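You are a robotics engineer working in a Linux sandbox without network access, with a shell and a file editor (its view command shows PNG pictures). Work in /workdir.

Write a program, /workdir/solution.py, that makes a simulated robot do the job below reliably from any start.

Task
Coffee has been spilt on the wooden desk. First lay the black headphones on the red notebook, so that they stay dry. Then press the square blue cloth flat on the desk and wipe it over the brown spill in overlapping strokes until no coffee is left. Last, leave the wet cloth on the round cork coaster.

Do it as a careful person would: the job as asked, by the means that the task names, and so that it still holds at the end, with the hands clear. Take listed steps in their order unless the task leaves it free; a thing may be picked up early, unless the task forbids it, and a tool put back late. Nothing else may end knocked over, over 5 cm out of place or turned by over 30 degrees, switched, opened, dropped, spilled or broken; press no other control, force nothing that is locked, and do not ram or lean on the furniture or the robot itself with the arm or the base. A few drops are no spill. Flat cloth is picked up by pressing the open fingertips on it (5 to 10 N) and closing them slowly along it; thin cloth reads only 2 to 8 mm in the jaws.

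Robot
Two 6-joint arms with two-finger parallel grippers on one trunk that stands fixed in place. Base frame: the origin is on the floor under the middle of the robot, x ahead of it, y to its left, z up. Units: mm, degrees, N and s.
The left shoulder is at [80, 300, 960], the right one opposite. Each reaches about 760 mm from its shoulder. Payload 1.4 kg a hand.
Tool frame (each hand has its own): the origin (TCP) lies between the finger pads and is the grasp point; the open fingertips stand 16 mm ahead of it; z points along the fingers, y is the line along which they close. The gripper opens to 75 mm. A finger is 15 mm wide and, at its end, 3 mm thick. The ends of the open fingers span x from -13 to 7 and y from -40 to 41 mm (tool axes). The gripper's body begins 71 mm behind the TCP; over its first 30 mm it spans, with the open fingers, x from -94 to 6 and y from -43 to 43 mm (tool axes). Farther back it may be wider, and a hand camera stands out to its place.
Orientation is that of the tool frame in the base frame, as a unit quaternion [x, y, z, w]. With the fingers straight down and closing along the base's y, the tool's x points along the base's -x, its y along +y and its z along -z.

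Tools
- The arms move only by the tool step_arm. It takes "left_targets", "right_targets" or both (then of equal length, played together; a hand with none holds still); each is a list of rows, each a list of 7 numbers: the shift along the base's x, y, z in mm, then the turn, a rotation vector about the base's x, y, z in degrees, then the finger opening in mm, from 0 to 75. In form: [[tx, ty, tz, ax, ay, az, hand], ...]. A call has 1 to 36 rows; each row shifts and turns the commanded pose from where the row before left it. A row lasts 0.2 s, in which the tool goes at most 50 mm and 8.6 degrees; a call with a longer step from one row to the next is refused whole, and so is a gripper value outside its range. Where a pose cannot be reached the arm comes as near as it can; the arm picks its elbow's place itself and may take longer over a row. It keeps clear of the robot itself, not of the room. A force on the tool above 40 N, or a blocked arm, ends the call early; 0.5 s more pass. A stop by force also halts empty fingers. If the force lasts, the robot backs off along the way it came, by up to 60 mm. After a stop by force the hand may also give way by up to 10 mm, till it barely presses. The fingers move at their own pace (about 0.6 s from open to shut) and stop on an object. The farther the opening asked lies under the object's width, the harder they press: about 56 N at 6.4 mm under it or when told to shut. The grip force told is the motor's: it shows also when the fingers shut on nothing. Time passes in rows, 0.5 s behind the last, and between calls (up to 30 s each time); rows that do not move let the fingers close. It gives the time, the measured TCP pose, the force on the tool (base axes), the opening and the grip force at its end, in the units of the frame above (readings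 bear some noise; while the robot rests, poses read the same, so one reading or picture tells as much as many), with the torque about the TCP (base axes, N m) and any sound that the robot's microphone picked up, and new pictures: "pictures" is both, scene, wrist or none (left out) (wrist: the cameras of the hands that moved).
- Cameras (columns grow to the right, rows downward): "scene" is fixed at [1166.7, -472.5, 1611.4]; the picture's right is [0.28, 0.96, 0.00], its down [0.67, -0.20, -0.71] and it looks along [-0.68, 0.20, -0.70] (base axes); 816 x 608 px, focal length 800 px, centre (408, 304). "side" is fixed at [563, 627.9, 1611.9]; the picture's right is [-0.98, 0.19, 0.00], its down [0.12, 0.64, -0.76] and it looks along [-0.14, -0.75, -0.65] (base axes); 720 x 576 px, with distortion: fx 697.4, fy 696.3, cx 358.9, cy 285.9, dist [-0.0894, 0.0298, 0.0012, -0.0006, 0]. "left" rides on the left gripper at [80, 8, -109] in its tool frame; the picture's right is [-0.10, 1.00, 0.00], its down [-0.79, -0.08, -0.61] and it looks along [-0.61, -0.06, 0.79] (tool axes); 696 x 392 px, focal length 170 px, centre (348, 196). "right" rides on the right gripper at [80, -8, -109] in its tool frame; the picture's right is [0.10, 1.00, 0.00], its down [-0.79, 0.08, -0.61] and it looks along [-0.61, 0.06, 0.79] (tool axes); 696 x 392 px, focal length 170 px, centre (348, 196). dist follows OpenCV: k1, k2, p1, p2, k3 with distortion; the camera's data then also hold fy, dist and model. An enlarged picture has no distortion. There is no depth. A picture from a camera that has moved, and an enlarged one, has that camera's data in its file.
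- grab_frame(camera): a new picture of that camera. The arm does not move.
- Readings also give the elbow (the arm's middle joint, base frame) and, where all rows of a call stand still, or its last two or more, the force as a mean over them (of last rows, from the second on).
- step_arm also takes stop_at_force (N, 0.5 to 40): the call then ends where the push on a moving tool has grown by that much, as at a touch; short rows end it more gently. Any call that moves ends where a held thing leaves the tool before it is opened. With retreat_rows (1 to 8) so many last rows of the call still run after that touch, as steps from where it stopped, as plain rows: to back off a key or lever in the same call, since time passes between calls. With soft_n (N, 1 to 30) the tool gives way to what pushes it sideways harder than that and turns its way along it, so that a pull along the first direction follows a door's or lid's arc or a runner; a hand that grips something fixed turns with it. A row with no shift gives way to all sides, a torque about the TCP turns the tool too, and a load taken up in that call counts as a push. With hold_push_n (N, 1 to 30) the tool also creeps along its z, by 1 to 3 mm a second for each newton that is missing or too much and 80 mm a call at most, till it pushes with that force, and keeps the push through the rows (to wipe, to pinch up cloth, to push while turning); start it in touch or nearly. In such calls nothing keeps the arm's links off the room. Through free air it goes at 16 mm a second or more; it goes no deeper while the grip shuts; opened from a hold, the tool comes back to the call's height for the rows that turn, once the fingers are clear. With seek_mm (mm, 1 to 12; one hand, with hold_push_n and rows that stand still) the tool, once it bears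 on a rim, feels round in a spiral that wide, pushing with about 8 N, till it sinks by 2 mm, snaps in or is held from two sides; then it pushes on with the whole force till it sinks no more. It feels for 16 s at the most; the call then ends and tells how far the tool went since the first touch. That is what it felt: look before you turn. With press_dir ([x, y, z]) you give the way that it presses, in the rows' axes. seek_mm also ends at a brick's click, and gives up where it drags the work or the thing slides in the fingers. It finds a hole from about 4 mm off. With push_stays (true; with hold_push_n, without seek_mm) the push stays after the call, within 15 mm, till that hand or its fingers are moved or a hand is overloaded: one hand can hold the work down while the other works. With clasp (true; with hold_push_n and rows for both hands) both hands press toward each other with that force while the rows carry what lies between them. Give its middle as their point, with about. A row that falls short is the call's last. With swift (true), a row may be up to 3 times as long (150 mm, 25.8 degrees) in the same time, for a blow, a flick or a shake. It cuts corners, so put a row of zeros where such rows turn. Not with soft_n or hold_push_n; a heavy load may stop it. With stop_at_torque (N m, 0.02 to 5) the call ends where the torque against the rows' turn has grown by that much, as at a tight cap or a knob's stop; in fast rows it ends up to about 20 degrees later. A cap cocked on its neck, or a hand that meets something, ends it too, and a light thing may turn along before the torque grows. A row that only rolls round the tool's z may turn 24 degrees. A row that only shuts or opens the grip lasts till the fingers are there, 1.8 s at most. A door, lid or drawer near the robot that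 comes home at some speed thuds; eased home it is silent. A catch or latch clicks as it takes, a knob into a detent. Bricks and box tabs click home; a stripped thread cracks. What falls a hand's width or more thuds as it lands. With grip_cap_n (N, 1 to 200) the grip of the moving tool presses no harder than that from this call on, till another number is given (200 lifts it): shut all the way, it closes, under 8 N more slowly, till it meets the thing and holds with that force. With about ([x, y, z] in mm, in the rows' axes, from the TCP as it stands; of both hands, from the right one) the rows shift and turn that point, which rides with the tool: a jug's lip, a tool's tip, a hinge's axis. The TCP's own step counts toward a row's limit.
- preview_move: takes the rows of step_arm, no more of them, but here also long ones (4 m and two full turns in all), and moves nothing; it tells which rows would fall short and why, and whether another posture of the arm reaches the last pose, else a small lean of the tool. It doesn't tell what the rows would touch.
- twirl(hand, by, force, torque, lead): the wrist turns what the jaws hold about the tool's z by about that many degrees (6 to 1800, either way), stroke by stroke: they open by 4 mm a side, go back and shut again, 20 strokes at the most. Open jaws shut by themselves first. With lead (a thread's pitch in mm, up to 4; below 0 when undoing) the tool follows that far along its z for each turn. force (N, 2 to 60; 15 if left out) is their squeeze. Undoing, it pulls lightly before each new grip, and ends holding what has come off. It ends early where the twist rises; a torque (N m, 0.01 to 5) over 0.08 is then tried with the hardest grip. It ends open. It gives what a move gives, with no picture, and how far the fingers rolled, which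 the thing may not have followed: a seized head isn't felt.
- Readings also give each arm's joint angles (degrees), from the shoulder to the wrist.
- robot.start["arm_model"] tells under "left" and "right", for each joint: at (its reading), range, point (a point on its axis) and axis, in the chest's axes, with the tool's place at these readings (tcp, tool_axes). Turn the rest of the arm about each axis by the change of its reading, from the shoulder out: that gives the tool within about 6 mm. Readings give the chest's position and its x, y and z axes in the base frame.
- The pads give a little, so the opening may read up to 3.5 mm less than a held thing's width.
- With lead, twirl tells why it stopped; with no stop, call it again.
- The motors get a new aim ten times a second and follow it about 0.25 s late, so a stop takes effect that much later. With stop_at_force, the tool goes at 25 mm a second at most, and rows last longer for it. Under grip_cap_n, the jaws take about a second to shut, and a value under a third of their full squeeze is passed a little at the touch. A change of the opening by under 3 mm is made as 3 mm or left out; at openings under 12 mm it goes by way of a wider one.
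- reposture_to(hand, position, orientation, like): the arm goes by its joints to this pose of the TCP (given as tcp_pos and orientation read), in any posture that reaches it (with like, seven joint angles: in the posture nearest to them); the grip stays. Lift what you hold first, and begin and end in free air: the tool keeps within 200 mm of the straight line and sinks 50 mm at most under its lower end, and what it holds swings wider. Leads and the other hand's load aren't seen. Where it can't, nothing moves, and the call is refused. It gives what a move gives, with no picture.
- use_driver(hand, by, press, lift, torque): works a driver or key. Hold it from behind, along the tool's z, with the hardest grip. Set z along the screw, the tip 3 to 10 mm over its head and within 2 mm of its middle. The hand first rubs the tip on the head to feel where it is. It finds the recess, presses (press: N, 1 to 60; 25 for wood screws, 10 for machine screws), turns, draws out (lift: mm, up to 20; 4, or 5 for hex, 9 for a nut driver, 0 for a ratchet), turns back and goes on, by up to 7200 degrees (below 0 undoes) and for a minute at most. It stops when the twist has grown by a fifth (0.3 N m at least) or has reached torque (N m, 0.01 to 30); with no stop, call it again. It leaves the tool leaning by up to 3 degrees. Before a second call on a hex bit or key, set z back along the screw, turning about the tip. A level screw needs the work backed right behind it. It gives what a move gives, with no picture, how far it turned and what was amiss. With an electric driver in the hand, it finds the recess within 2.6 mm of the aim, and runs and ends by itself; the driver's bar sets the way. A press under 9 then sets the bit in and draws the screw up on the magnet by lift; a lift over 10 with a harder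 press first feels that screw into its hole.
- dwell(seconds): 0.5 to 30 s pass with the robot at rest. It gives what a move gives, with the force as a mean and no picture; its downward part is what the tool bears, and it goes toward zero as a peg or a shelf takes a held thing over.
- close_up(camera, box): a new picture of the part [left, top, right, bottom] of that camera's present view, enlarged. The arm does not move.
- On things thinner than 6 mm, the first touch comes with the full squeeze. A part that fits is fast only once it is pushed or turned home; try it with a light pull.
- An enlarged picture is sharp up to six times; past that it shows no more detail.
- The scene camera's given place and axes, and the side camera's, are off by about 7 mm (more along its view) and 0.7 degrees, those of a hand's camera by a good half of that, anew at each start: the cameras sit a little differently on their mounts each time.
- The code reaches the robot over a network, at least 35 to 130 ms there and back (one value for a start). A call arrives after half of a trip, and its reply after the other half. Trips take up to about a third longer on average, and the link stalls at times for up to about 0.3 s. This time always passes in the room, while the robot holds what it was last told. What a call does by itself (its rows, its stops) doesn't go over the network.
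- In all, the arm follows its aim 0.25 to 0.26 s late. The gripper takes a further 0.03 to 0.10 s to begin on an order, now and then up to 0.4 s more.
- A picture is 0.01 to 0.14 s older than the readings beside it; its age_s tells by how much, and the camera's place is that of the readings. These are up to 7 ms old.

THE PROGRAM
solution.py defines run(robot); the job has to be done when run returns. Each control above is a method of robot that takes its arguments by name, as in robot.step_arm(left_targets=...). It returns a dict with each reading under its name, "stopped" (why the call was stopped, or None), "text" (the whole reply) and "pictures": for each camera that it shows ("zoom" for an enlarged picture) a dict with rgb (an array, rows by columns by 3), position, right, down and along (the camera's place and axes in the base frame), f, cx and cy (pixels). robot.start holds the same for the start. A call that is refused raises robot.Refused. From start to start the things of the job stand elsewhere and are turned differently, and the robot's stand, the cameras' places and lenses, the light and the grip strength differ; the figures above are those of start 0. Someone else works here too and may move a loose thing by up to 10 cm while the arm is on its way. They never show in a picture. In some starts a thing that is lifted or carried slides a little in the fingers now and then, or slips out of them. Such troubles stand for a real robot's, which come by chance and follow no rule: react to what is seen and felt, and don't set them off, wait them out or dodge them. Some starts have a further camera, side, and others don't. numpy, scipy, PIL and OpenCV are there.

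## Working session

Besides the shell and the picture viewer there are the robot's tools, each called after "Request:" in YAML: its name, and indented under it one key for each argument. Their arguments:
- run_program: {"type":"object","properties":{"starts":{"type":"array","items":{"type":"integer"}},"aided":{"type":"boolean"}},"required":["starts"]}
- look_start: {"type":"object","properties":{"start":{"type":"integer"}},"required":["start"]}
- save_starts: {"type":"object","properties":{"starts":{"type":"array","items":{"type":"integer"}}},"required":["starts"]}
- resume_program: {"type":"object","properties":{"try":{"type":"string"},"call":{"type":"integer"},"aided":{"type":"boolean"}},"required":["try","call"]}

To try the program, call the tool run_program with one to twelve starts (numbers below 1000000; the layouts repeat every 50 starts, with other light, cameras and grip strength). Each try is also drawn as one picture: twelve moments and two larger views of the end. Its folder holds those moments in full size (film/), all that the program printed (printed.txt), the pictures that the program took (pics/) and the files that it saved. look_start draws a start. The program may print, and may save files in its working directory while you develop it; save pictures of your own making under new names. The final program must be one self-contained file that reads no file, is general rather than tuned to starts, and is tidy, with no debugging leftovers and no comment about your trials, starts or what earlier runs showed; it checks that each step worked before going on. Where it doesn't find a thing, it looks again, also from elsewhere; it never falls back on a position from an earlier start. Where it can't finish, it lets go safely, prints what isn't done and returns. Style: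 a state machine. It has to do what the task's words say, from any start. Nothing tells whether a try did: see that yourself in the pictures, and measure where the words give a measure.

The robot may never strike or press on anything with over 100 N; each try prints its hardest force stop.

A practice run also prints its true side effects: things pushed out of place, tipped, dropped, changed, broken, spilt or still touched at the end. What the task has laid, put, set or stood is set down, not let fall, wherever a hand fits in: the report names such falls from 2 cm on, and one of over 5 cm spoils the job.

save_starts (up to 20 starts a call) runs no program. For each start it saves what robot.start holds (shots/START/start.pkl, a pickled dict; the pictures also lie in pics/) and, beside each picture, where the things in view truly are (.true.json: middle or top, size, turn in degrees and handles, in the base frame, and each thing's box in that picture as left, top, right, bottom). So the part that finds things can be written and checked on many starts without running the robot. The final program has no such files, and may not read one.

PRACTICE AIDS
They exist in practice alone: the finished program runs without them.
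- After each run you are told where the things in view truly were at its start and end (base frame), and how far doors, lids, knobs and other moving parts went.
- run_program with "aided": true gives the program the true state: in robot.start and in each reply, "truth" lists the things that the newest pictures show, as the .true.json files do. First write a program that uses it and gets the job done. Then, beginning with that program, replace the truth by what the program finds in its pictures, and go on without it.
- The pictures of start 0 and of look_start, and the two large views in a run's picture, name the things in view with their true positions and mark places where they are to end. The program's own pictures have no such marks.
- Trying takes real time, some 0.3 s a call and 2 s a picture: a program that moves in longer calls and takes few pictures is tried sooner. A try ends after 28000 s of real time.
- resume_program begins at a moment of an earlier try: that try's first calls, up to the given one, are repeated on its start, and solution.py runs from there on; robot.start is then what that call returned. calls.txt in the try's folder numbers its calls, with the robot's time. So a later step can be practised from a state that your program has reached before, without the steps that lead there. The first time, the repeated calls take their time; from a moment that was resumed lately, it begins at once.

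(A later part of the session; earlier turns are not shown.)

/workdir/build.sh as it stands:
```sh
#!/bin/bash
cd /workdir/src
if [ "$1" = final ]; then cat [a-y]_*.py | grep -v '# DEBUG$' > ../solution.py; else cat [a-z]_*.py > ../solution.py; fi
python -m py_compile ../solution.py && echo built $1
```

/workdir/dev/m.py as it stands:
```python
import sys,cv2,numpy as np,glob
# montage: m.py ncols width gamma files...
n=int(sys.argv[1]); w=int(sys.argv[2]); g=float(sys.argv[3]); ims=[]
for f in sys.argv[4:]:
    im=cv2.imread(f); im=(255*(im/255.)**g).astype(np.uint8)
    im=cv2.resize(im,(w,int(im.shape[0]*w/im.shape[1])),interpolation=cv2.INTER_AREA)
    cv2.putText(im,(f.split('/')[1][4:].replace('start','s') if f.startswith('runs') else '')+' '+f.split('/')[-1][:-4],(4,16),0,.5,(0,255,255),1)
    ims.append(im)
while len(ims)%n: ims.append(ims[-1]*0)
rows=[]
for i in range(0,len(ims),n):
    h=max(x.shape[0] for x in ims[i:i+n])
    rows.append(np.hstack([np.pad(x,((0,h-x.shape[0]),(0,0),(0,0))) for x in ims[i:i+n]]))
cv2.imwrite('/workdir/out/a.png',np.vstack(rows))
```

View /workdir/out/a.png

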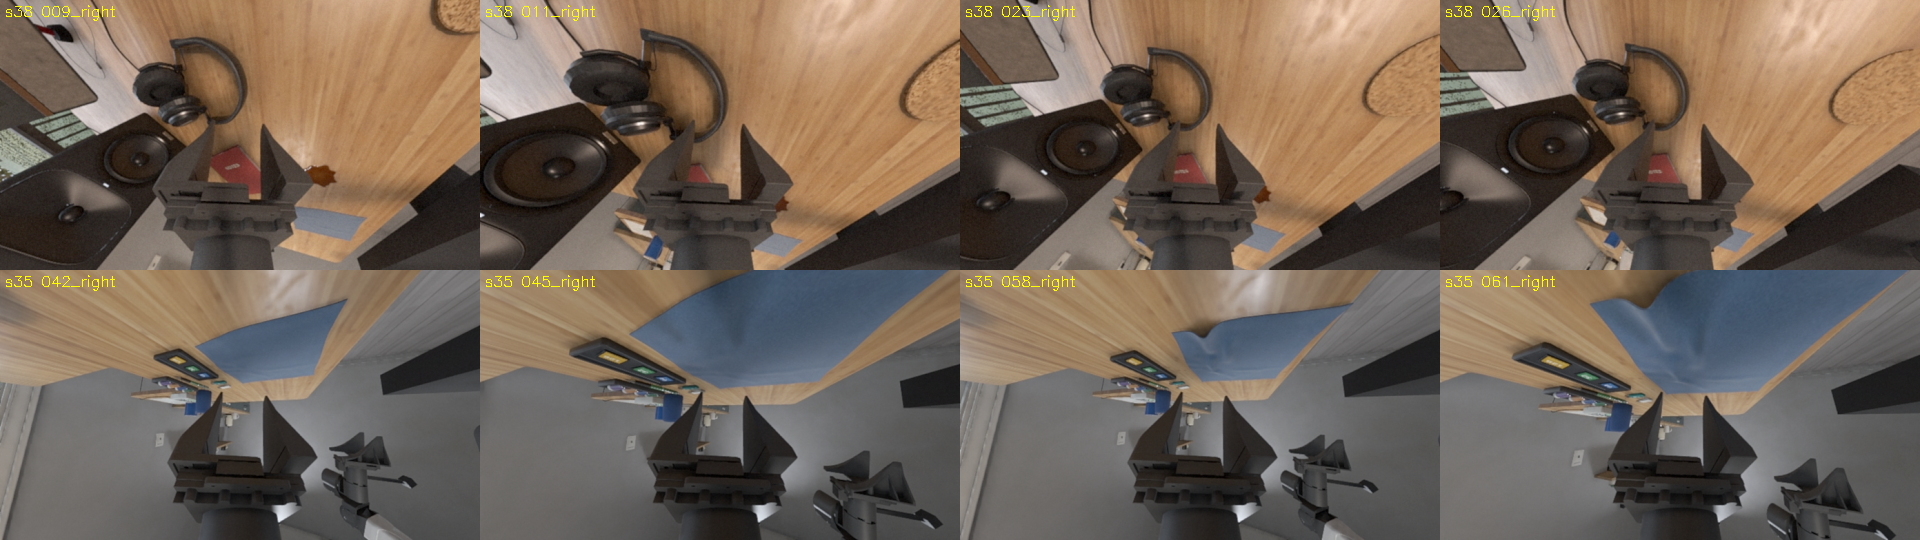

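Request:
run_program:
  starts: [43,193,1007,2011,3015,4021,5026,6029,7035,8038,9002,10016]
  aided: false

```text
start 43: the program ran to its end; ended at 159 s after 95 calls; force stops 0; side effects: none; picture: runs/023_start43/film.png
truly, at the start (base frame, mm): headphones middle [671.0, -445.0, 862.0], turned -90.0 degrees; notebook middle [622.0, -145.0, 826.0], turned 56.0 degrees; cleaning cloth middle [373.0, 98.0, 821.0], its own corners [[263.0, 198.0, 821.0], [276.0, -9.0, 821.0], [475.0, 2.0, 821.0], [462.0, 208.0, 822.0]], 100% lying open; coaster middle [315.0, -396.0, 823.0], turned -72.0 degrees; usb stick middle [535.0, 215.0, 824.0], turned -78.0 degrees; usb stick middle [531.0, 170.0, 824.0], turned -90.0 degrees; memory card middle [535.0, 100.0, 825.0], turned -96.0 degrees; spare windscreen middle [655.0, 260.0, 868.0], turned -90.0 degrees; memory card middle [535.0, 60.0, 825.0], turned -89.0 degrees; card tray middle [535.0, 60.0, 825.0], turned -90.0 degrees; pen middle [605.0, 150.0, 825.0], turned -83.0 degrees; memory card middle [535.0, 20.0, 825.0], turned -82.0 degrees; rechargeable cell middle [675.0, 192.0, 831.0], turned -90.0 degrees; microphone middle [468.0, -786.0, 1200.0], turned to 0.0 degrees (shut 0.0, open 25.0); foam windscreen middle [432.0, -785.0, 1249.0], turned -162.0 degrees; rechargeable cell middle [675.0, 162.0, 831.0], turned -90.0 degrees
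truly, at the end (base frame, mm): headphones middle [624.0, -130.0, 875.0], turned -105.0 degrees; notebook middle [622.0, -145.0, 826.0], turned 56.0 degrees; cleaning cloth middle [316.0, -390.0, 837.0], its own corners [[404.0, -372.0, 821.0], [257.0, -327.0, 821.0], [275.0, -421.0, 827.0], [358.0, -431.0, 821.0]], 28% lying open; coaster middle [315.0, -396.0, 823.0], turned -72.0 degrees
truly, parts that move: microphone turns from 0 (shut) to 25 (open) degrees: 0 at the start, 0 to 0 on the way, 0 at the end; ctrl key slides from 0 (shut) to 2 (open) mm: -0 at the start, -0 to -0 on the way, -0 at the end; fn key slides from 0 (shut) to 2 (open) mm: -0 at the start, -0 to -0 on the way, -0 at the end; shift key slides from 0 (shut) to 2 (open) mm: -0 at the start, -0 to -0 on the way, -0 at the end; alt key slides from 0 (shut) to 2 (open) mm: -0 at the start, -0 to -0 on the way, -0 at the end; caps key slides from 0 (shut) to 2 (open) mm: -0 at the start, -0 to -0 on the way, -0 at the end; letter z key slides from 0 (shut) to 2 (open) mm: -0 at the start, -0 to -0 on the way, -0 at the end; tab key slides from 0 (shut) to 2 (open) mm: -0 at the start, -0 to -0 on the way, -0 at the end
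The job is done.

start 193: the program ran to its end; ended at 169 s after 92 calls; force stops 0; side effects: none; picture: runs/023_start193/film.png
truly, at the start (base frame, mm): headphones middle [671.0, -445.0, 862.0], turned -90.0 degrees; notebook middle [622.0, -145.0, 826.0], turned 56.0 degrees; cleaning cloth middle [373.0, 98.0, 821.0], its own corners [[263.0, 198.0, 821.0], [276.0, -9.0, 821.0], [475.0, 1.0, 821.0], [462.0, 208.0, 822.0]], 100% lying open; coaster middle [315.0, -396.0, 823.0], turned -73.0 degrees; usb stick middle [536.0, 215.0, 824.0], turned -78.0 degrees; usb stick middle [531.0, 170.0, 824.0], turned -90.0 degrees; memory card middle [535.0, 100.0, 825.0], turned -96.0 degrees; spare windscreen middle [655.0, 260.0, 868.0], turned -90.0 degrees; memory card middle [535.0, 60.0, 825.0], turned -89.0 degrees; card tray middle [535.0, 60.0, 825.0], turned -90.0 degrees; pen middle [605.0, 150.0, 825.0], turned -83.0 degrees; memory card middle [535.0, 20.0, 825.0], turned -82.0 degrees; rechargeable cell middle [675.0, 192.0, 831.0], turned -90.0 degrees; rechargeable cell middle [675.0, 162.0, 831.0], turned -90.0 degrees; cell tray middle [675.0, 145.0, 827.0], turned -90.0 degrees; rechargeable cell middle [675.0, 132.0, 831.0], turned -90.0 degrees
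truly, at the end (base frame, mm): headphones middle [626.0, -130.0, 875.0], turned -108.0 degrees; notebook middle [622.0, -145.0, 826.0], turned 56.0 degrees; cleaning cloth middle [315.0, -388.0, 839.0], its own corners [[394.0, -334.0, 821.0], [324.0, -339.0, 824.0], [262.0, -376.0, 822.0], [333.0, -446.0, 821.0]], 27% lying open; coaster middle [315.0, -396.0, 823.0], turned -73.0 degrees
truly, parts that move: microphone turns from 0 (shut) to 25 (open) degrees: 0 at the start, 0 to 0 on the way, 0 at the end; ctrl key slides from 0 (shut) to 2 (open) mm: -0 at the start, -0 to -0 on the way, -0 at the end; fn key slides from 0 (shut) to 2 (open) mm: -0 at the start, -0 to -0 on the way, -0 at the end; shift key slides from 0 (shut) to 2 (open) mm: -0 at the start, -0 to -0 on the way, -0 at the end; alt key slides from 0 (shut) to 2 (open) mm: -0 at the start, -0 to -0 on the way, -0 at the end; caps key slides from 0 (shut) to 2 (open) mm: -0 at the start, -0 to -0 on the way, -0 at the end; letter z key slides from 0 (shut) to 2 (open) mm: -0 at the start, -0 to -0 on the way, -0 at the end; tab key slides from 0 (shut) to 2 (open) mm: -0 at the start, -0 to -0 on the way, -0 at the end
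The job is done.

start 1007: the program ran to its end; ended at 175 s after 85 calls; force stops 0; side effects: none; picture: runs/023_start1007/film.png
truly, at the start (base frame, mm): headphones middle [671.0, -445.0, 862.0], turned -90.0 degrees; notebook middle [640.0, -149.0, 826.0], turned 30.0 degrees; cleaning cloth middle [373.0, 98.0, 821.0], its own corners [[263.0, 198.0, 821.0], [276.0, -9.0, 821.0], [475.0, 1.0, 821.0], [462.0, 208.0, 822.0]], 100% lying open; coaster middle [459.0, -466.0, 823.0], turned -74.0 degrees; usb stick middle [536.0, 215.0, 824.0], turned -78.0 degrees; usb stick middle [531.0, 170.0, 824.0], turned -90.0 degrees; memory card middle [535.0, 100.0, 825.0], turned -96.0 degrees; spare windscreen middle [655.0, 260.0, 868.0], turned -90.0 degrees; memory card middle [535.0, 60.0, 825.0], turned -89.0 degrees; card tray middle [535.0, 60.0, 825.0], turned -90.0 degrees; pen middle [605.0, 150.0, 825.0], turned -83.0 degrees; memory card middle [535.0, 20.0, 825.0], turned -82.0 degrees; rechargeable cell middle [675.0, 192.0, 831.0], turned -90.0 degrees; rechargeable cell middle [675.0, 162.0, 831.0], turned -90.0 degrees; cell tray middle [675.0, 145.0, 827.0], turned -90.0 degrees; rechargeable cell middle [675.0, 132.0, 831.0], turned -90.0 degrees
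truly, at the end (base frame, mm): headphones middle [642.0, -131.0, 875.0], turned -104.0 degrees; notebook middle [640.0, -149.0, 826.0], turned 30.0 degrees; cleaning cloth middle [449.0, -465.0, 840.0], its own corners [[523.0, -476.0, 822.0], [428.0, -391.0, 821.0], [404.0, -497.0, 821.0], [504.0, -509.0, 823.0]], 26% lying open; coaster middle [459.0, -466.0, 823.0], turned -74.0 degrees
truly, parts that move: microphone turns from 0 (shut) to 25 (open) degrees: 0 at the start, 0 to 0 on the way, 0 at the end; ctrl key slides from 0 (shut) to 2 (open) mm: -0 at the start, -0 to -0 on the way, -0 at the end; fn key slides from 0 (shut) to 2 (open) mm: -0 at the start, -0 to -0 on the way, -0 at the end; shift key slides from 0 (shut) to 2 (open) mm: -0 at the start, -0 to -0 on the way, -0 at the end; alt key slides from 0 (shut) to 2 (open) mm: -0 at the start, -0 to -0 on the way, -0 at the end; caps key slides from 0 (shut) to 2 (open) mm: -0 at the start, -0 to -0 on the way, -0 at the end; letter z key slides from 0 (shut) to 2 (open) mm: -0 at the start, -0 to -0 on the way, -0 at the end; tab key slides from 0 (shut) to 2 (open) mm: -0 at the start, -0 to -0 on the way, -0 at the end
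The job is done.

start 2011: the program ran to its end; ended at 174 s after 88 calls; force stops 0; side effects: none; picture: runs/023_start2011/film.png
truly, at the start (base frame, mm): headphones middle [621.0, -395.0, 862.0], turned -90.0 degrees; notebook middle [603.0, -136.0, 826.0], turned 169.0 degrees; cleaning cloth middle [323.0, 148.0, 821.0], its own corners [[213.0, 248.0, 821.0], [226.0, 41.0, 821.0], [425.0, 52.0, 821.0], [412.0, 258.0, 822.0]], 100% lying open; coaster middle [366.0, -458.0, 823.0], turned 5.0 degrees; usb stick middle [486.0, 265.0, 824.0], turned -78.0 degrees; usb stick middle [481.0, 220.0, 824.0], turned -90.0 degrees; memory card middle [485.0, 150.0, 825.0], turned -96.0 degrees; memory card middle [485.0, 110.0, 825.0], turned -89.0 degrees; card tray middle [485.0, 110.0, 825.0], turned -90.0 degrees; pen middle [555.0, 200.0, 825.0], turned -83.0 degrees; spare windscreen middle [605.0, 310.0, 868.0], turned -90.0 degrees; memory card middle [485.0, 70.0, 825.0], turned -82.0 degrees; microphone middle [418.0, -736.0, 1200.0], turned to 0.0 degrees (shut 0.0, open 25.0); foam windscreen middle [382.0, -735.0, 1249.0], turned -162.0 degrees; rechargeable cell middle [625.0, 242.0, 831.0], turned -90.0 degrees; rechargeable cell middle [625.0, 212.0, 831.0], turned -90.0 degrees
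truly, at the end (base frame, mm): headphones middle [599.0, -163.0, 875.0], turned -114.0 degrees; notebook middle [603.0, -136.0, 826.0], turned 169.0 degrees; cleaning cloth middle [380.0, -455.0, 837.0], its own corners [[417.0, -421.0, 827.0], [289.0, -425.0, 822.0], [325.0, -478.0, 827.0], [419.0, -494.0, 821.0]], 33% lying open; coaster middle [366.0, -458.0, 823.0], turned 5.0 degrees; microphone middle [418.0, -736.0, 1200.0], turned to 0.0 degrees (shut 0.0, open 25.0); usb stick middle [486.0, 265.0, 824.0], turned -78.0 degrees; foam windscreen middle [382.0, -735.0, 1249.0], turned -162.0 degrees; usb stick middle [481.0, 220.0, 824.0], turned -90.0 degrees; ctrl key middle [554.0, -605.0, 826.0], slid to -0.0 (shut 0.0, open 2.0); fn key middle [554.0, -626.0, 826.0], slid to -0.0 (shut 0.0, open 2.0); alt key middle [554.0, -648.0, 826.0], slid to -0.0 (shut 0.0, open 2.0); shift key middle [573.0, -615.0, 827.0], slid to -0.0 (shut 0.0, open 2.0)
truly, parts that move: microphone turns from 0 (shut) to 25 (open) degrees: 0 at the start, 0 to 0 on the way, 0 at the end; ctrl key slides from 0 (shut) to 2 (open) mm: -0 at the start, -0 to -0 on the way, -0 at the end; fn key slides from 0 (shut) to 2 (open) mm: -0 at the start, -0 to -0 on the way, -0 at the end; alt key slides from 0 (shut) to 2 (open) mm: -0 at the start, -0 to -0 on the way, -0 at the end; shift key slides from 0 (shut) to 2 (open) mm: -0 at the start, -0 to -0 on the way, -0 at the end; letter z key slides from 0 (shut) to 2 (open) mm: -0 at the start, -0 to -0 on the way, -0 at the end; letter x key slides from 0 (shut) to 2 (open) mm: -0 at the start, -0 to -0 on the way, -0 at the end; caps key slides from 0 (shut) to 2 (open) mm: -0 at the start, -0 to -0 on the way, -0 at the end
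The job is done.

start 3015: the program ran to its end; ended at 164 s after 86 calls; force stops 0; side effects: none; picture: runs/023_start3015/film.png
truly, at the start (base frame, mm): headphones middle [671.0, -445.0, 862.0], turned -90.0 degrees; notebook middle [623.0, -190.0, 826.0], turned -101.0 degrees; cleaning cloth middle [373.0, 98.0, 821.0], its own corners [[263.0, 198.0, 821.0], [276.0, -9.0, 821.0], [475.0, 1.0, 821.0], [462.0, 208.0, 822.0]], 100% lying open; coaster middle [285.0, -435.0, 823.0], turned 134.0 degrees; usb stick middle [536.0, 215.0, 824.0], turned -78.0 degrees; usb stick middle [531.0, 170.0, 824.0], turned -90.0 degrees; memory card middle [535.0, 100.0, 825.0], turned -96.0 degrees; spare windscreen middle [655.0, 260.0, 868.0], turned -90.0 degrees; memory card middle [535.0, 60.0, 825.0], turned -89.0 degrees; card tray middle [535.0, 60.0, 825.0], turned -90.0 degrees; pen middle [605.0, 150.0, 825.0], turned -83.0 degrees; memory card middle [535.0, 20.0, 825.0], turned -82.0 degrees; rechargeable cell middle [675.0, 192.0, 831.0], turned -90.0 degrees; microphone middle [468.0, -786.0, 1200.0], turned to 0.0 degrees (shut 0.0, open 25.0); foam windscreen middle [432.0, -785.0, 1249.0], turned -162.0 degrees; rechargeable cell middle [675.0, 162.0, 831.0], turned -90.0 degrees
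truly, at the end (base frame, mm): headphones middle [629.0, -184.0, 879.0], turned -110.0 degrees; notebook middle [623.0, -190.0, 826.0], turned -101.0 degrees; cleaning cloth middle [270.0, -441.0, 836.0], its own corners [[349.0, -490.0, 821.0], [221.0, -377.0, 793.0], [233.0, -468.0, 821.0], [288.0, -494.0, 825.0]], 27% lying open; coaster middle [285.0, -435.0, 823.0], turned 134.0 degrees
truly, parts that move: microphone turns from 0 (shut) to 25 (open) degrees: 0 at the start, 0 to 0 on the way, 0 at the end; ctrl key slides from 0 (shut) to 2 (open) mm: -0 at the start, -0 to -0 on the way, -0 at the end; fn key slides from 0 (shut) to 2 (open) mm: -0 at the start, -0 to -0 on the way, -0 at the end; shift key slides from 0 (shut) to 2 (open) mm: -0 at the start, -0 to -0 on the way, -0 at the end; alt key slides from 0 (shut) to 2 (open) mm: -0 at the start, -0 to -0 on the way, -0 at the end; caps key slides from 0 (shut) to 2 (open) mm: -0 at the start, -0 to -0 on the way, -0 at the end; letter z key slides from 0 (shut) to 2 (open) mm: -0 at the start, -0 to -0 on the way, -0 at the end; tab key slides from 0 (shut) to 2 (open) mm: -0 at the start, -0 to -0 on the way, -0 at the end
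The job is done.

start 4021: the program ran to its end; ended at 166 s after 86 calls; force stops 0; side effects: none; picture: runs/023_start4021/film.png
truly, at the start (base frame, mm): headphones middle [721.0, -445.0, 862.0], turned -90.0 degrees; notebook middle [714.0, -150.0, 826.0], turned -94.0 degrees; cleaning cloth middle [423.0, 98.0, 821.0], its own corners [[313.0, 198.0, 821.0], [326.0, -9.0, 821.0], [525.0, 2.0, 821.0], [512.0, 208.0, 822.0]], 100% lying open; coaster middle [380.0, -588.0, 823.0], turned -138.0 degrees; usb stick middle [585.0, 215.0, 824.0], turned -78.0 degrees; usb stick middle [581.0, 170.0, 824.0], turned -90.0 degrees; memory card middle [585.0, 100.0, 825.0], turned -96.0 degrees; memory card middle [585.0, 60.0, 825.0], turned -89.0 degrees; card tray middle [585.0, 60.0, 825.0], turned -90.0 degrees; pen middle [655.0, 150.0, 825.0], turned -83.0 degrees; spare windscreen middle [705.0, 260.0, 868.0], turned -90.0 degrees; memory card middle [585.0, 20.0, 825.0], turned -82.0 degrees
truly, at the end (base frame, mm): headphones middle [728.0, -167.0, 875.0], turned -107.0 degrees; notebook middle [714.0, -150.0, 826.0], turned -94.0 degrees; cleaning cloth middle [380.0, -595.0, 841.0], its own corners [[430.0, -593.0, 827.0], [309.0, -566.0, 822.0], [383.0, -611.0, 832.0], [460.0, -635.0, 822.0]], 26% lying open; coaster middle [380.0, -588.0, 823.0], turned -138.0 degrees
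truly, parts that move: microphone turns from 0 (shut) to 25 (open) degrees: 0 at the start, 0 to 0 on the way, 0 at the end; ctrl key slides from 0 (shut) to 2 (open) mm: -0 at the start, -0 to -0 on the way, -0 at the end; fn key slides from 0 (shut) to 2 (open) mm: -0 at the start, -0 to -0 on the way, -0 at the end; shift key slides from 0 (shut) to 2 (open) mm: -0 at the start, -0 to -0 on the way, -0 at the end; alt key slides from 0 (shut) to 2 (open) mm: -0 at the start, -0 to -0 on the way, -0 at the end; caps key slides from 0 (shut) to 2 (open) mm: -0 at the start, -0 to -0 on the way, -0 at the end; letter z key slides from 0 (shut) to 2 (open) mm: -0 at the start, -0 to -0 on the way, -0 at the end; tab key slides from 0 (shut) to 2 (open) mm: -0 at the start, -0 to -0 on the way, -0 at the end
The job is done.

start 5026: the program ran to its end; ended at 175 s after 95 calls; force stops 0; side effects: none; picture: runs/023_start5026/film.png
truly, at the start (base frame, mm): headphones middle [671.0, -495.0, 862.0], turned -90.0 degrees; notebook middle [603.0, -288.0, 826.0], turned 84.0 degrees; cleaning cloth middle [373.0, 48.0, 821.0], its own corners [[263.0, 148.0, 821.0], [276.0, -59.0, 821.0], [475.0, -48.0, 821.0], [462.0, 158.0, 822.0]], 100% lying open; coaster middle [396.0, -593.0, 823.0], turned -163.0 degrees; usb stick middle [535.0, 165.0, 824.0], turned -78.0 degrees; usb stick middle [531.0, 120.0, 824.0], turned -90.0 degrees; spare windscreen middle [655.0, 210.0, 868.0], turned -90.0 degrees; memory card middle [535.0, 50.0, 825.0], turned -96.0 degrees; pen middle [605.0, 100.0, 825.0], turned -83.0 degrees; memory card middle [535.0, 10.0, 825.0], turned -89.0 degrees; card tray middle [535.0, 10.0, 825.0], turned -90.0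 degrees; memory card middle [535.0, -30.0, 825.0], turned -82.0 degrees; rechargeable cell middle [675.0, 142.0, 831.0], turned -90.0 degrees
truly, at the end (base frame, mm): headphones middle [603.0, -273.0, 875.0], turned -100.0 degrees; notebook middle [603.0, -288.0, 826.0], turned 84.0 degrees; cleaning cloth middle [395.0, -582.0, 837.0], its own corners [[474.0, -607.0, 821.0], [392.0, -529.0, 821.0], [372.0, -613.0, 827.0], [436.0, -643.0, 821.0]], 26% lying open; coaster middle [396.0, -593.0, 823.0], turned -163.0 degrees
truly, parts that move: microphone turns from 0 (shut) to 25 (open) degrees: 0 at the start, 0 to 0 on the way, 0 at the end; ctrl key slides from 0 (shut) to 2 (open) mm: -0 at the start, -0 to -0 on the way, -0 at the end; fn key slides from 0 (shut) to 2 (open) mm: -0 at the start, -0 to -0 on the way, -0 at the end; shift key slides from 0 (shut) to 2 (open) mm: -0 at the start, -0 to -0 on the way, -0 at the end; caps key slides from 0 (shut) to 2 (open) mm: -0 at the start, -0 to -0 on the way, -0 at the end; alt key slides from 0 (shut) to 2 (open) mm: -0 at the start, -0 to -0 on the way, -0 at the end; letter z key slides from 0 (shut) to 2 (open) mm: -0 at the start, -0 to -0 on the way, -0 at the end; tab key slides from 0 (shut) to 2 (open) mm: -0 at the start, -0 to -0 on the way, -0 at the end
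The job is done.

start 6029: the program ran to its end; ended at 174 s after 88 calls; force stops 0; side effects: none; picture: runs/023_start6029/film.png
truly, at the start (base frame, mm): headphones middle [721.0, -445.0, 862.0], turned -90.0 degrees; notebook middle [641.0, -195.0, 826.0], turned -11.0 degrees; cleaning cloth middle [423.0, 98.0, 821.0], its own corners [[313.0, 198.0, 821.0], [326.0, -9.0, 821.0], [525.0, 1.0, 821.0], [512.0, 208.0, 822.0]], 100% lying open; coaster middle [394.0, -365.0, 823.0], turned -9.0 degrees; usb stick middle [586.0, 215.0, 824.0], turned -78.0 degrees; usb stick middle [581.0, 170.0, 824.0], turned -90.0 degrees; memory card middle [585.0, 100.0, 825.0], turned -96.0 degrees; memory card middle [585.0, 60.0, 825.0], turned -89.0 degrees; card tray middle [585.0, 60.0, 825.0], turned -90.0 degrees; pen middle [655.0, 150.0, 825.0], turned -83.0 degrees; spare windscreen middle [705.0, 260.0, 868.0], turned -90.0 degrees; memory card middle [585.0, 20.0, 825.0], turned -82.0 degrees
truly, at the end (base frame, mm): headphones middle [654.0, -196.0, 875.0], turned -118.0 degrees; notebook middle [641.0, -195.0, 826.0], turned -11.0 degrees; cleaning cloth middle [389.0, -358.0, 837.0], its own corners [[431.0, -357.0, 827.0], [367.0, -328.0, 831.0], [360.0, -353.0, 827.0], [422.0, -391.0, 832.0]], 25% lying open; coaster middle [394.0, -365.0, 823.0], turned -9.0 degrees
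truly, parts that move: microphone turns from 0 (shut) to 25 (open) degrees: 0 at the start, 0 to 0 on the way, 0 at the end; ctrl key slides from 0 (shut) to 2 (open) mm: -0 at the start, -0 to -0 on the way, -0 at the end; fn key slides from 0 (shut) to 2 (open) mm: -0 at the start, -0 to -0 on the way, -0 at the end; shift key slides from 0 (shut) to 2 (open) mm: -0 at the start, -0 to -0 on the way, -0 at the end; alt key slides from 0 (shut) to 2 (open) mm: -0 at the start, -0 to -0 on the way, -0 at the end; caps key slides from 0 (shut) to 2 (open) mm: -0 at the start, -0 to -0 on the way, -0 at the end; tab key slides from 0 (shut) to 2 (open) mm: -0 at the start, -0 to -0 on the way, -0 at the end; letter z key slides from 0 (shut) to 2 (open) mm: -0 at the start, -0 to -0 on the way, -0 at the end
The job is done.

start 7035: the program ran to its end; ended at 274 s after 157 calls; force stops 0; side effects: none; picture: runs/023_start7035/film.png
truly, at the start (base frame, mm): headphones middle [771.0, -345.0, 862.0], turned -90.0 degrees; notebook middle [723.0, -127.0, 826.0], turned 95.0 degrees; cleaning cloth middle [473.0, 198.0, 821.0], its own corners [[363.0, 298.0, 821.0], [376.0, 91.0, 821.0], [575.0, 101.0, 821.0], [562.0, 308.0, 822.0]], 100% lying open; coaster middle [376.0, -297.0, 823.0], turned -112.0 degrees; memory card middle [635.0, 120.0, 825.0], turned -82.0 degrees; memory card middle [635.0, 160.0, 825.0], turned -89.0 degrees; card tray middle [635.0, 160.0, 825.0], turned -90.0 degrees; foam windscreen middle [532.0, -685.0, 1249.0], turned -162.0 degrees; memory card middle [635.0, 200.0, 825.0], turned -96.0 degrees; microphone middle [568.0, -686.0, 1200.0], turned to 0.0 degrees (shut 0.0, open 25.0); usb stick middle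 [631.0, 270.0, 824.0], turned -90.0 degrees
truly, at the end (base frame, mm): headphones middle [732.0, -146.0, 875.0], turned -107.0 degrees; notebook middle [723.0, -127.0, 826.0], turned 95.0 degrees; cleaning cloth middle [373.0, -293.0, 833.0], its own corners [[363.0, -184.0, 821.0], [307.0, -279.0, 801.0], [371.0, -328.0, 827.0], [443.0, -255.0, 821.0]], 33% lying open; coaster middle [376.0, -297.0, 823.0], turned -112.0 degrees
truly, parts that move: microphone turns from 0 (shut) to 25 (open) degrees: 0 at the start, 0 to 0 on the way, 0 at the end; ctrl key slides from 0 (shut) to 2 (open) mm: -0 at the start, -0 to -0 on the way, -0 at the end; fn key slides from 0 (shut) to 2 (open) mm: -0 at the start, -0 to -0 on the way, -0 at the end; alt key slides from 0 (shut) to 2 (open) mm: -0 at the start, -0 to -0 on the way, -0 at the end; shift key slides from 0 (shut) to 2 (open) mm: -0 at the start, -0 to -0 on the way, -0 at the end; microphone yoke turns from 0 (shut) to 35 (open) degrees: 0 at the start, 0 to 0 on the way, 0 at the end; caps key slides from 0 (shut) to 2 (open) mm: -0 at the start, -0 to -0 on the way, -0 at the end; tab key slides from 0 (shut) to 2 (open) mm: -0 at the start, -0 to -0 on the way, -0 at the end
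The job is done.

start 8038: the program ran to its end; ended at 175 s after 89 calls; force stops 0; side effects: none; picture: runs/023_start8038/film.png
truly, at the start (base frame, mm): headphones middle [671.0, -495.0, 862.0], turned -90.0 degrees; notebook middle [643.0, -209.0, 826.0], turned -153.0 degrees; cleaning cloth middle [373.0, 48.0, 821.0], its own corners [[263.0, 148.0, 821.0], [276.0, -59.0, 821.0], [475.0, -49.0, 821.0], [462.0, 158.0, 822.0]], 100% lying open; coaster middle [313.0, -548.0, 823.0], turned 5.0 degrees; usb stick middle [536.0, 165.0, 824.0], turned -78.0 degrees; usb stick middle [531.0, 120.0, 824.0], turned -90.0 degrees; spare windscreen middle [655.0, 210.0, 868.0], turned -90.0 degrees; memory card middle [535.0, 50.0, 825.0], turned -96.0 degrees; pen middle [605.0, 100.0, 825.0], turned -83.0 degrees; memory card middle [535.0, 10.0, 825.0], turned -89.0 degrees; card tray middle [535.0, 10.0, 825.0], turned -90.0 degrees; memory card middle [535.0, -30.0, 825.0], turned -82.0 degrees; rechargeable cell middle [675.0, 142.0, 831.0], turned -90.0 degrees
truly, at the end (base frame, mm): headphones middle [649.0, -211.0, 875.0], turned -115.0 degrees; notebook middle [643.0, -209.0, 826.0], turned -153.0 degrees; cleaning cloth middle [324.0, -549.0, 839.0], its own corners [[351.0, -595.0, 821.0], [305.0, -470.0, 823.0], [287.0, -567.0, 827.0], [374.0, -585.0, 822.0]], 28% lying open; coaster middle [313.0, -548.0, 823.0], turned 5.0 degrees
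truly, parts that move: ctrl key slides from 0 (shut) to 2 (open) mm: -0 at the start, -0 to -0 on the way, -0 at the end; microphone turns from 0 (shut) to 25 (open) degrees: 0 at the start, 0 to 0 on the way, 0 at the end; fn key slides from 0 (shut) to 2 (open) mm: -0 at the start, -0 to -0 on the way, -0 at the end; shift key slides from 0 (shut) to 2 (open) mm: -0 at the start, -0 to -0 on the way, -0 at the end; caps key slides from 0 (shut) to 2 (open) mm: -0 at the start, -0 to -0 on the way, -0 at the end; alt key slides from 0 (shut) to 2 (open) mm: -0 at the start, -0 to -0 on the way, -0 at the end; letter z key slides from 0 (shut) to 2 (open) mm: -0 at the start, -0 to -0 on the way, -0 at the end; tab key slides from 0 (shut) to 2 (open) mm: -0 at the start, -0 to -0 on the way, -0 at the end
The job is done.

start 9002: the program ran to its end; ended at 171 s after 91 calls; force stops 0; side effects: none; picture: runs/023_start9002/film.png
truly, at the start (base frame, mm): headphones middle [721.0, -395.0, 862.0], turned -90.0 degrees; notebook middle [692.0, -148.0, 826.0], turned -86.0 degrees; cleaning cloth middle [423.0, 148.0, 821.0], its own corners [[313.0, 248.0, 821.0], [326.0, 41.0, 821.0], [525.0, 51.0, 821.0], [512.0, 258.0, 822.0]], 100% lying open; coaster middle [357.0, -327.0, 823.0], turned 179.0 degrees; memory card middle [585.0, 70.0, 825.0], turned -82.0 degrees; memory card middle [585.0, 110.0, 825.0], turned -89.0 degrees; card tray middle [585.0, 110.0, 825.0], turned -90.0 degrees; memory card middle [585.0, 150.0, 825.0], turned -96.0 degrees; usb stick middle [581.0, 220.0, 824.0], turned -90.0 degrees; usb stick middle [586.0, 265.0, 824.0], turned -78.0 degrees; foam windscreen middle [482.0, -735.0, 1249.0], turned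 -162.0 degrees; microphone middle [518.0, -736.0, 1200.0], turned to 0.0 degrees (shut 0.0, open 25.0)
truly, at the end (base frame, mm): headphones middle [696.0, -147.0, 875.0], turned -64.0 degrees; notebook middle [692.0, -148.0, 826.0], turned -86.0 degrees; cleaning cloth middle [361.0, -326.0, 836.0], its own corners [[436.0, -254.0, 822.0], [303.0, -310.0, 823.0], [349.0, -340.0, 827.0], [402.0, -351.0, 829.0]], 33% lying open; coaster middle [357.0, -327.0, 823.0], turned 179.0 degrees
truly, parts that move: microphone turns from 0 (shut) to 25 (open) degrees: 0 at the start, 0 to 0 on the way, 0 at the end; ctrl key slides from 0 (shut) to 2 (open) mm: -0 at the start, -0 to -0 on the way, -0 at the end; fn key slides from 0 (shut) to 2 (open) mm: -0 at the start, -0 to -0 on the way, -0 at the end; shift key slides from 0 (shut) to 2 (open) mm: -0 at the start, -0 to -0 on the way, -0 at the end; alt key slides from 0 (shut) to 2 (open) mm: -0 at the start, -0 to -0 on the way, -0 at the end; caps key slides from 0 (shut) to 2 (open) mm: -0 at the start, -0 to -0 on the way, -0 at the end; letter z key slides from 0 (shut) to 2 (open) mm: -0 at the start, -0 to -0 on the way, -0 at the end; letter x key slides from 0 (shut) to 2 (open) mm: -0 at the start, -0 to -0 on the way, -0 at the end
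The job is done.

start 10016: the program ran to its end; ended at 176 s after 87 calls; force stops 0; side effects: none; picture: runs/023_start10016/film.png
truly, at the start (base frame, mm): headphones middle [671.0, -395.0, 862.0], turned -90.0 degrees; notebook middle [602.0, -104.0, 826.0], turned -88.0 degrees; cleaning cloth middle [373.0, 148.0, 821.0], its own corners [[263.0, 248.0, 821.0], [276.0, 41.0, 821.0], [475.0, 52.0, 821.0], [462.0, 258.0, 822.0]], 100% lying open; coaster middle [430.0, -410.0, 823.0], turned 129.0 degrees; usb stick middle [535.0, 265.0, 824.0], turned -78.0 degrees; usb stick middle [531.0, 220.0, 824.0], turned -90.0 degrees; memory card middle [535.0, 150.0, 825.0], turned -96.0 degrees; memory card middle [535.0, 110.0, 825.0], turned -89.0 degrees; card tray middle [535.0, 110.0, 825.0], turned -90.0 degrees; pen middle [605.0, 200.0, 825.0], turned -83.0 degrees; memory card middle [535.0, 70.0, 825.0], turned -82.0 degrees; spare windscreen middle [655.0, 310.0, 868.0], turned -90.0 degrees; rechargeable cell middle [675.0, 242.0, 831.0], turned -90.0 degrees; rechargeable cell middle [675.0, 212.0, 831.0], turned -90.0 degrees; rechargeable cell middle [675.0, 182.0, 831.0], turned -90.0 degrees; cell tray middle [675.0, 195.0, 827.0], turned -90.0 degrees
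truly, at the end (base frame, mm): headphones middle [600.0, -98.0, 875.0], turned -100.0 degrees; notebook middle [602.0, -104.0, 826.0], turned -88.0 degrees; cleaning cloth middle [439.0, -419.0, 839.0], its own corners [[502.0, -398.0, 821.0], [397.0, -355.0, 821.0], [423.0, -432.0, 827.0], [497.0, -442.0, 822.0]], 25% lying open; coaster middle [430.0, -410.0, 823.0], turned 129.0 degrees; microphone middle [468.0, -736.0, 1200.0], turned to 0.0 degrees (shut 0.0, open 25.0); foam windscreen middle [432.0, -735.0, 1249.0], turned -162.0 degrees
truly, parts that move: microphone turns from 0 (shut) to 25 (open) degrees: 0 at the start, 0 to 0 on the way, 0 at the end; ctrl key slides from 0 (shut) to 2 (open) mm: -0 at the start, -0 to -0 on the way, -0 at the end; fn key slides from 0 (shut) to 2 (open) mm: -0 at the start, -0 to -0 on the way, -0 at the end; shift key slides from 0 (shut) to 2 (open) mm: -0 at the start, -0 to -0 on the way, -0 at the end; alt key slides from 0 (shut) to 2 (open) mm: -0 at the start, -0 to -0 on the way, -0 at the end; caps key slides from 0 (shut) to 2 (open) mm: -0 at the start, -0 to -0 on the way, -0 at the end; letter z key slides from 0 (shut) to 2 (open) mm: -0 at the start, -0 to -0 on the way, -0 at the end; letter a key slides from 0 (shut) to 2 (open) mm: -0 at the start, -0 to -0 on the way, -0 at the end
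The job is done.
```

```bash
cd /workdir; awk '{printf "%s:%s%s ", $1,$2,substr($4,1,1)}' runs/023_start7035/calls.txt; echo; ls runs/023_start7035/pics | grep png | tr '\n' ' '; python dev/m.py 5 380 0.75 $(ls runs/023_start7035/pics/*_right.png | tail -n +7)
```

```text
1:2.2s 2:4.3s 3:5.3s 4:5.4g 5:7.2s 6:7.2g 7:12.0s 8:12.1g 9:14.2s 10:14.3g 11:17.6s 12:20.7s 13:22.5s 14:23.9s 15:27.5s 16:28.2s 17:28.3g 18:28.5g 19:30.4s 20:33.3s 21:34.3s 22:35.3s 23:36.3s 24:37.8s 25:39.6s 26:41.4s 27:41.5g 28:41.8g 29:45.8s 30:49.0s 31:49.1g 32:49.2g 33:51.3s 34:52.1s 35:52.9s 36:52.9g 37:54.4s 38:56.2s 39:62.6s 40:67.1s 41:68.1s 42:69.9s 43:72.7s 44:74.7s 45:74.7g 46:74.9g 47:76.9s 48:77.0g 49:77.1g 50:79.0s 51:79.0g 52:80.7s 53:81.5s 54:83.3s 55:88.8s 56:91.1s 57:91.2g 58:95.2s 59:98.6s 60:102.4s 61:105.6s 62:109.7s 63:110.7s 64:112.5s 65:115.1s 66:117.9s 67:117.9g 68:118.1g 69:120.2s 70:121.0s 71:121.1g 72:121.3g 73:124.7s 74:124.8g 75:125.0g 76:126.6s 77:126.7g 78:128.5s 79:130.3s 80:134.1s 81:137.3s 82:137.4g 83:141.9s 84:145.2s 85:149.0s 86:152.2s 87:156.5s 88:157.5s 89:159.3s 90:161.8s 91:164.2s 92:164.3g 93:164.5g 94:166.5s 95:166.6g 96:166.8g 97:170.1s 98:170.2g 99:170.4g 100:172.1s 101:172.2g 102:173.8s 103:175.6s 104:181.2s 105:184.5s 106:184.6g 107:189.1s 108:192.3s 109:196.1s 110:199.4s 111:203.7s 112:204.7s 113:205.7s 114:206.7s 115:207.7s 116:209.5s 117:212.1s 118:214.2s 119:214.3g 120:214.5g 121:216.6s 122:216.6g 123:216.9g 124:220.8s 125:220.9g 126:221.1g 127:222.6s 128:223.3s 129:223.4g 130:225.0s 131:226.8s 132:231.6s 133:234.2s 134:235.4s 135:237.6s 136:237.7g 137:237.9g 138:241.3s 139:241.4g 140:241.6g 141:244.8s 142:246.8s 143:248.9s 144:250.9s 145:252.9s 146:253.9s 147:254.9s 148:255.9s 149:261.4s 150:263.2s 151:265.0s 152:265.1g 153:265.3g 154:268.1s 155:268.2g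 156:268.4g 157:273.5s 
000_left.png 000_right.png 000_scene.png 000_side.png 005_scene.png 007_right.png 010_right.png 012_right.png 021_right.png 022_scene.png 033_right.png 034_scene.png 038_right.png 039_scene.png 043_right.png 056_right.png 057_scene.png 059_right.png 060_scene.png 062_right.png 070_right.png 084_right.png 085_scene.png 088_right.png 089_scene.png 091_right.png 092_scene.png 094_right.png 100_right.png 113_right.png 114_scene.png 116_right.png 117_scene.png 119_right.png 120_scene.png 122_right.png 128_right.png 143_right.png 144_scene.png 146_right.png 147_scene.png 149_right.png 150_scene.png 153_right.png 161_right.png 162_scene.png 164_right.png 165_scene.png 178_right.png 179_scene.png 181_right.png 182_scene.png 
```

View /workdir/out/a.png

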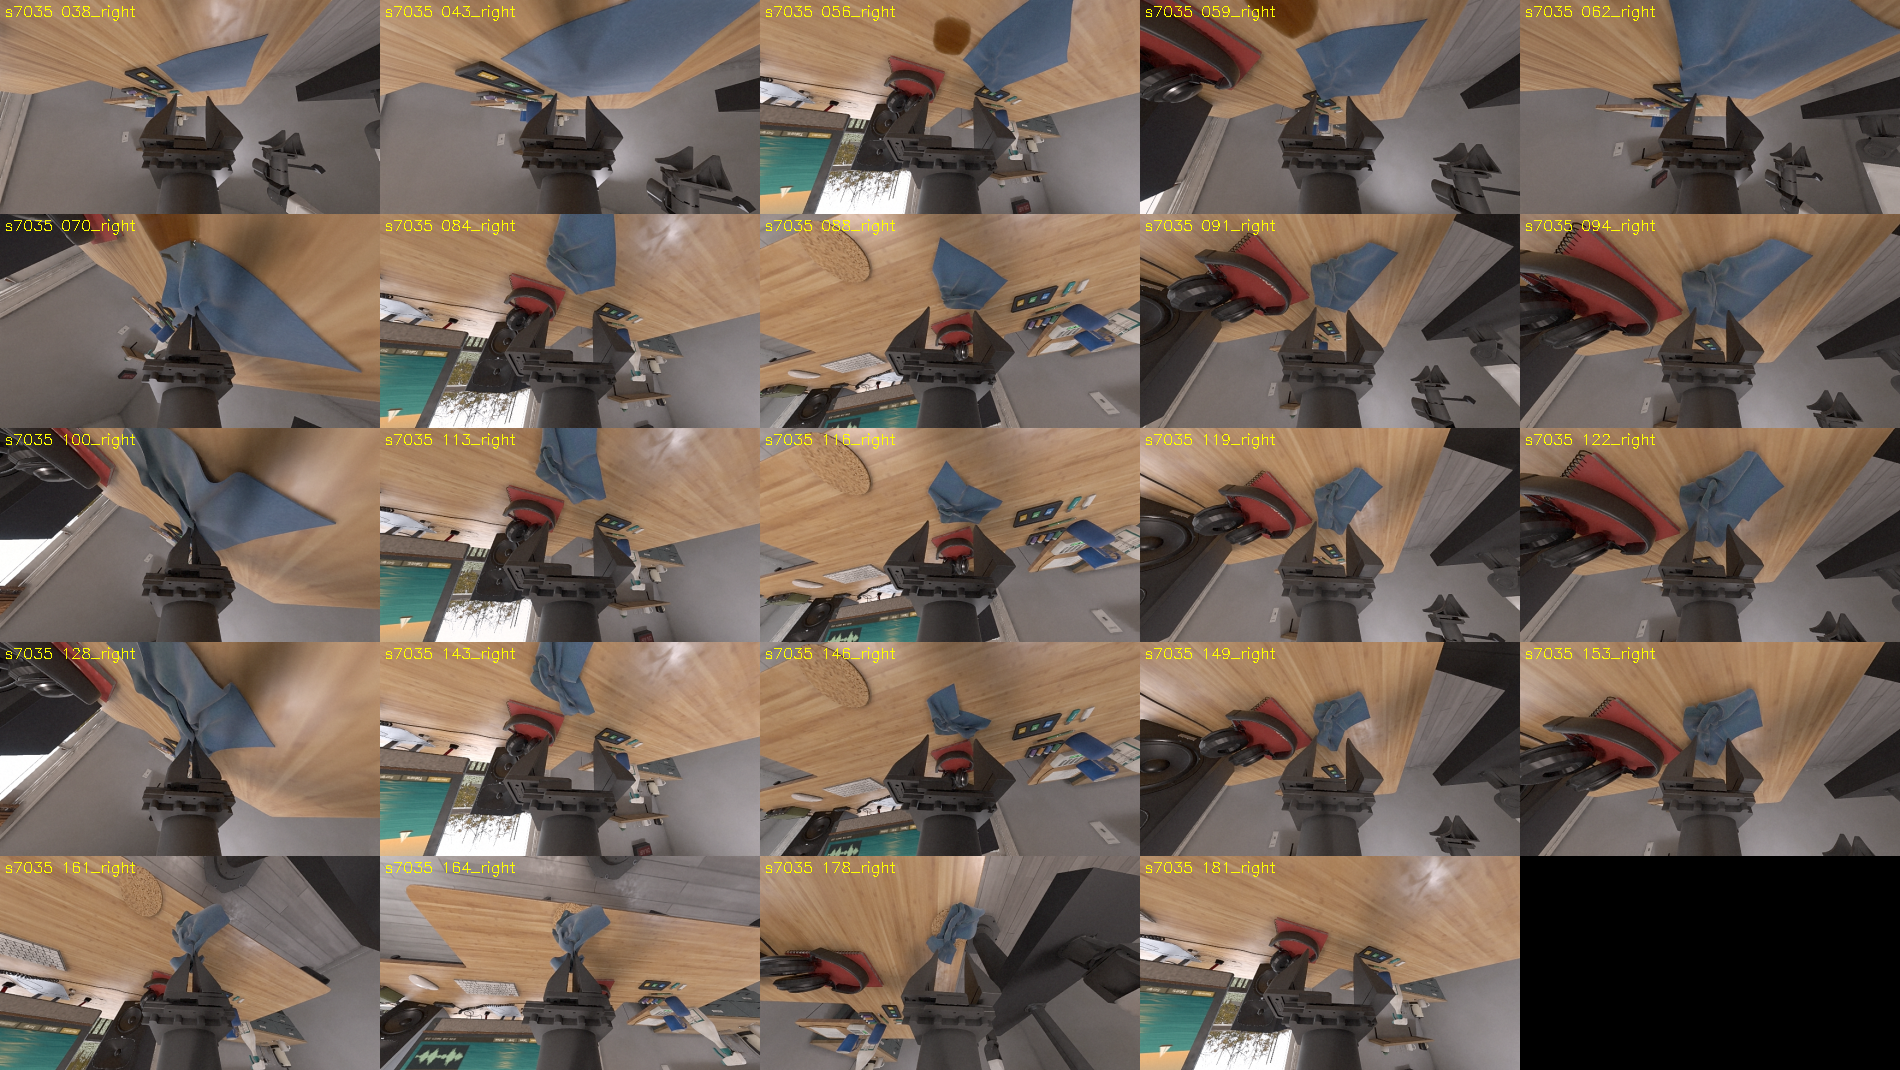

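View /workdir/runs/023_start7035/film.png

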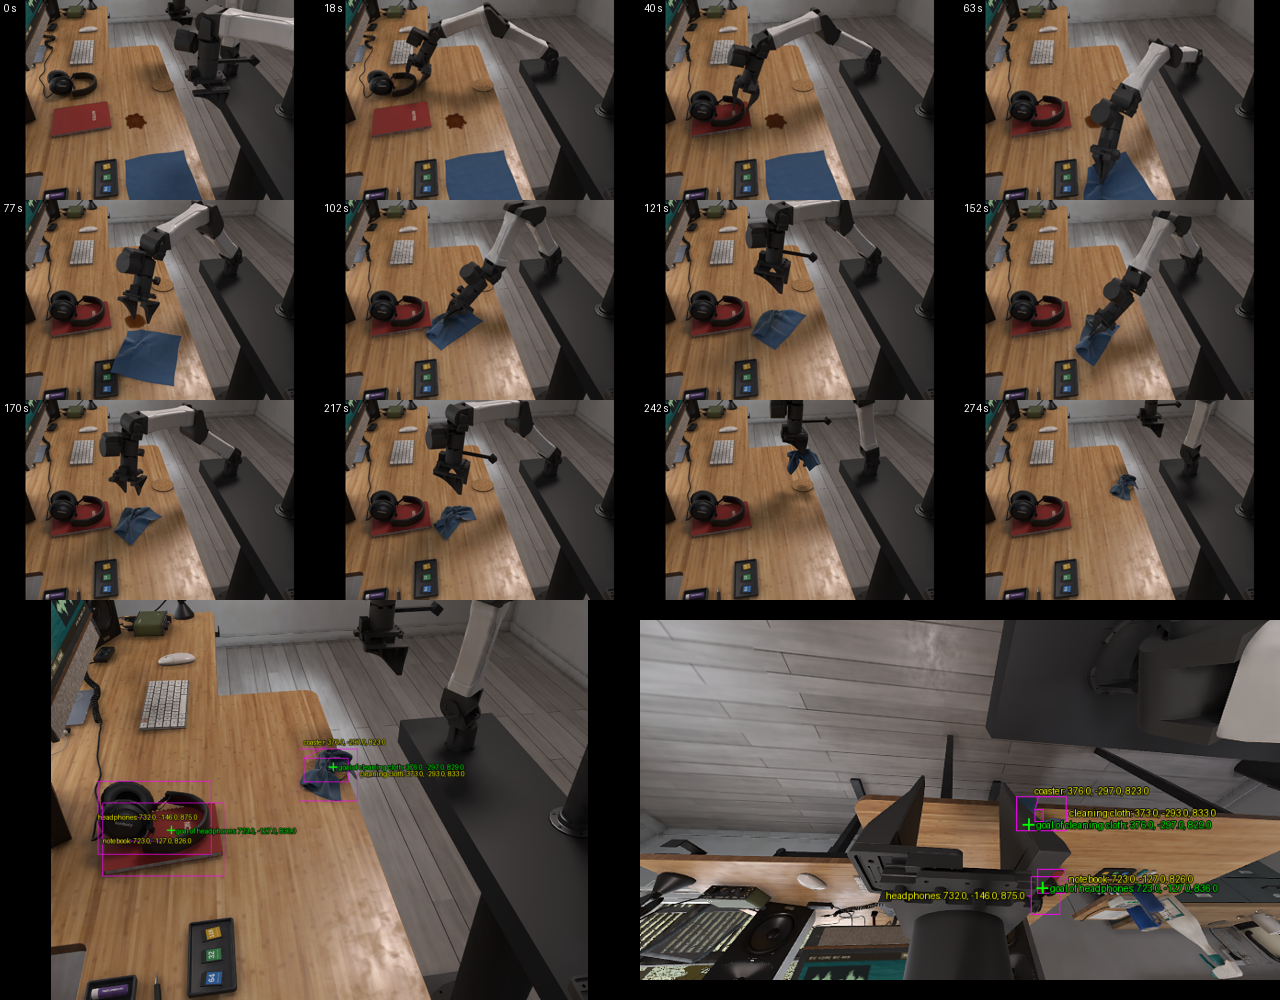

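```bash
cd /workdir; cp solution.py final_v2.py; ./build.sh
```

```text
built
```

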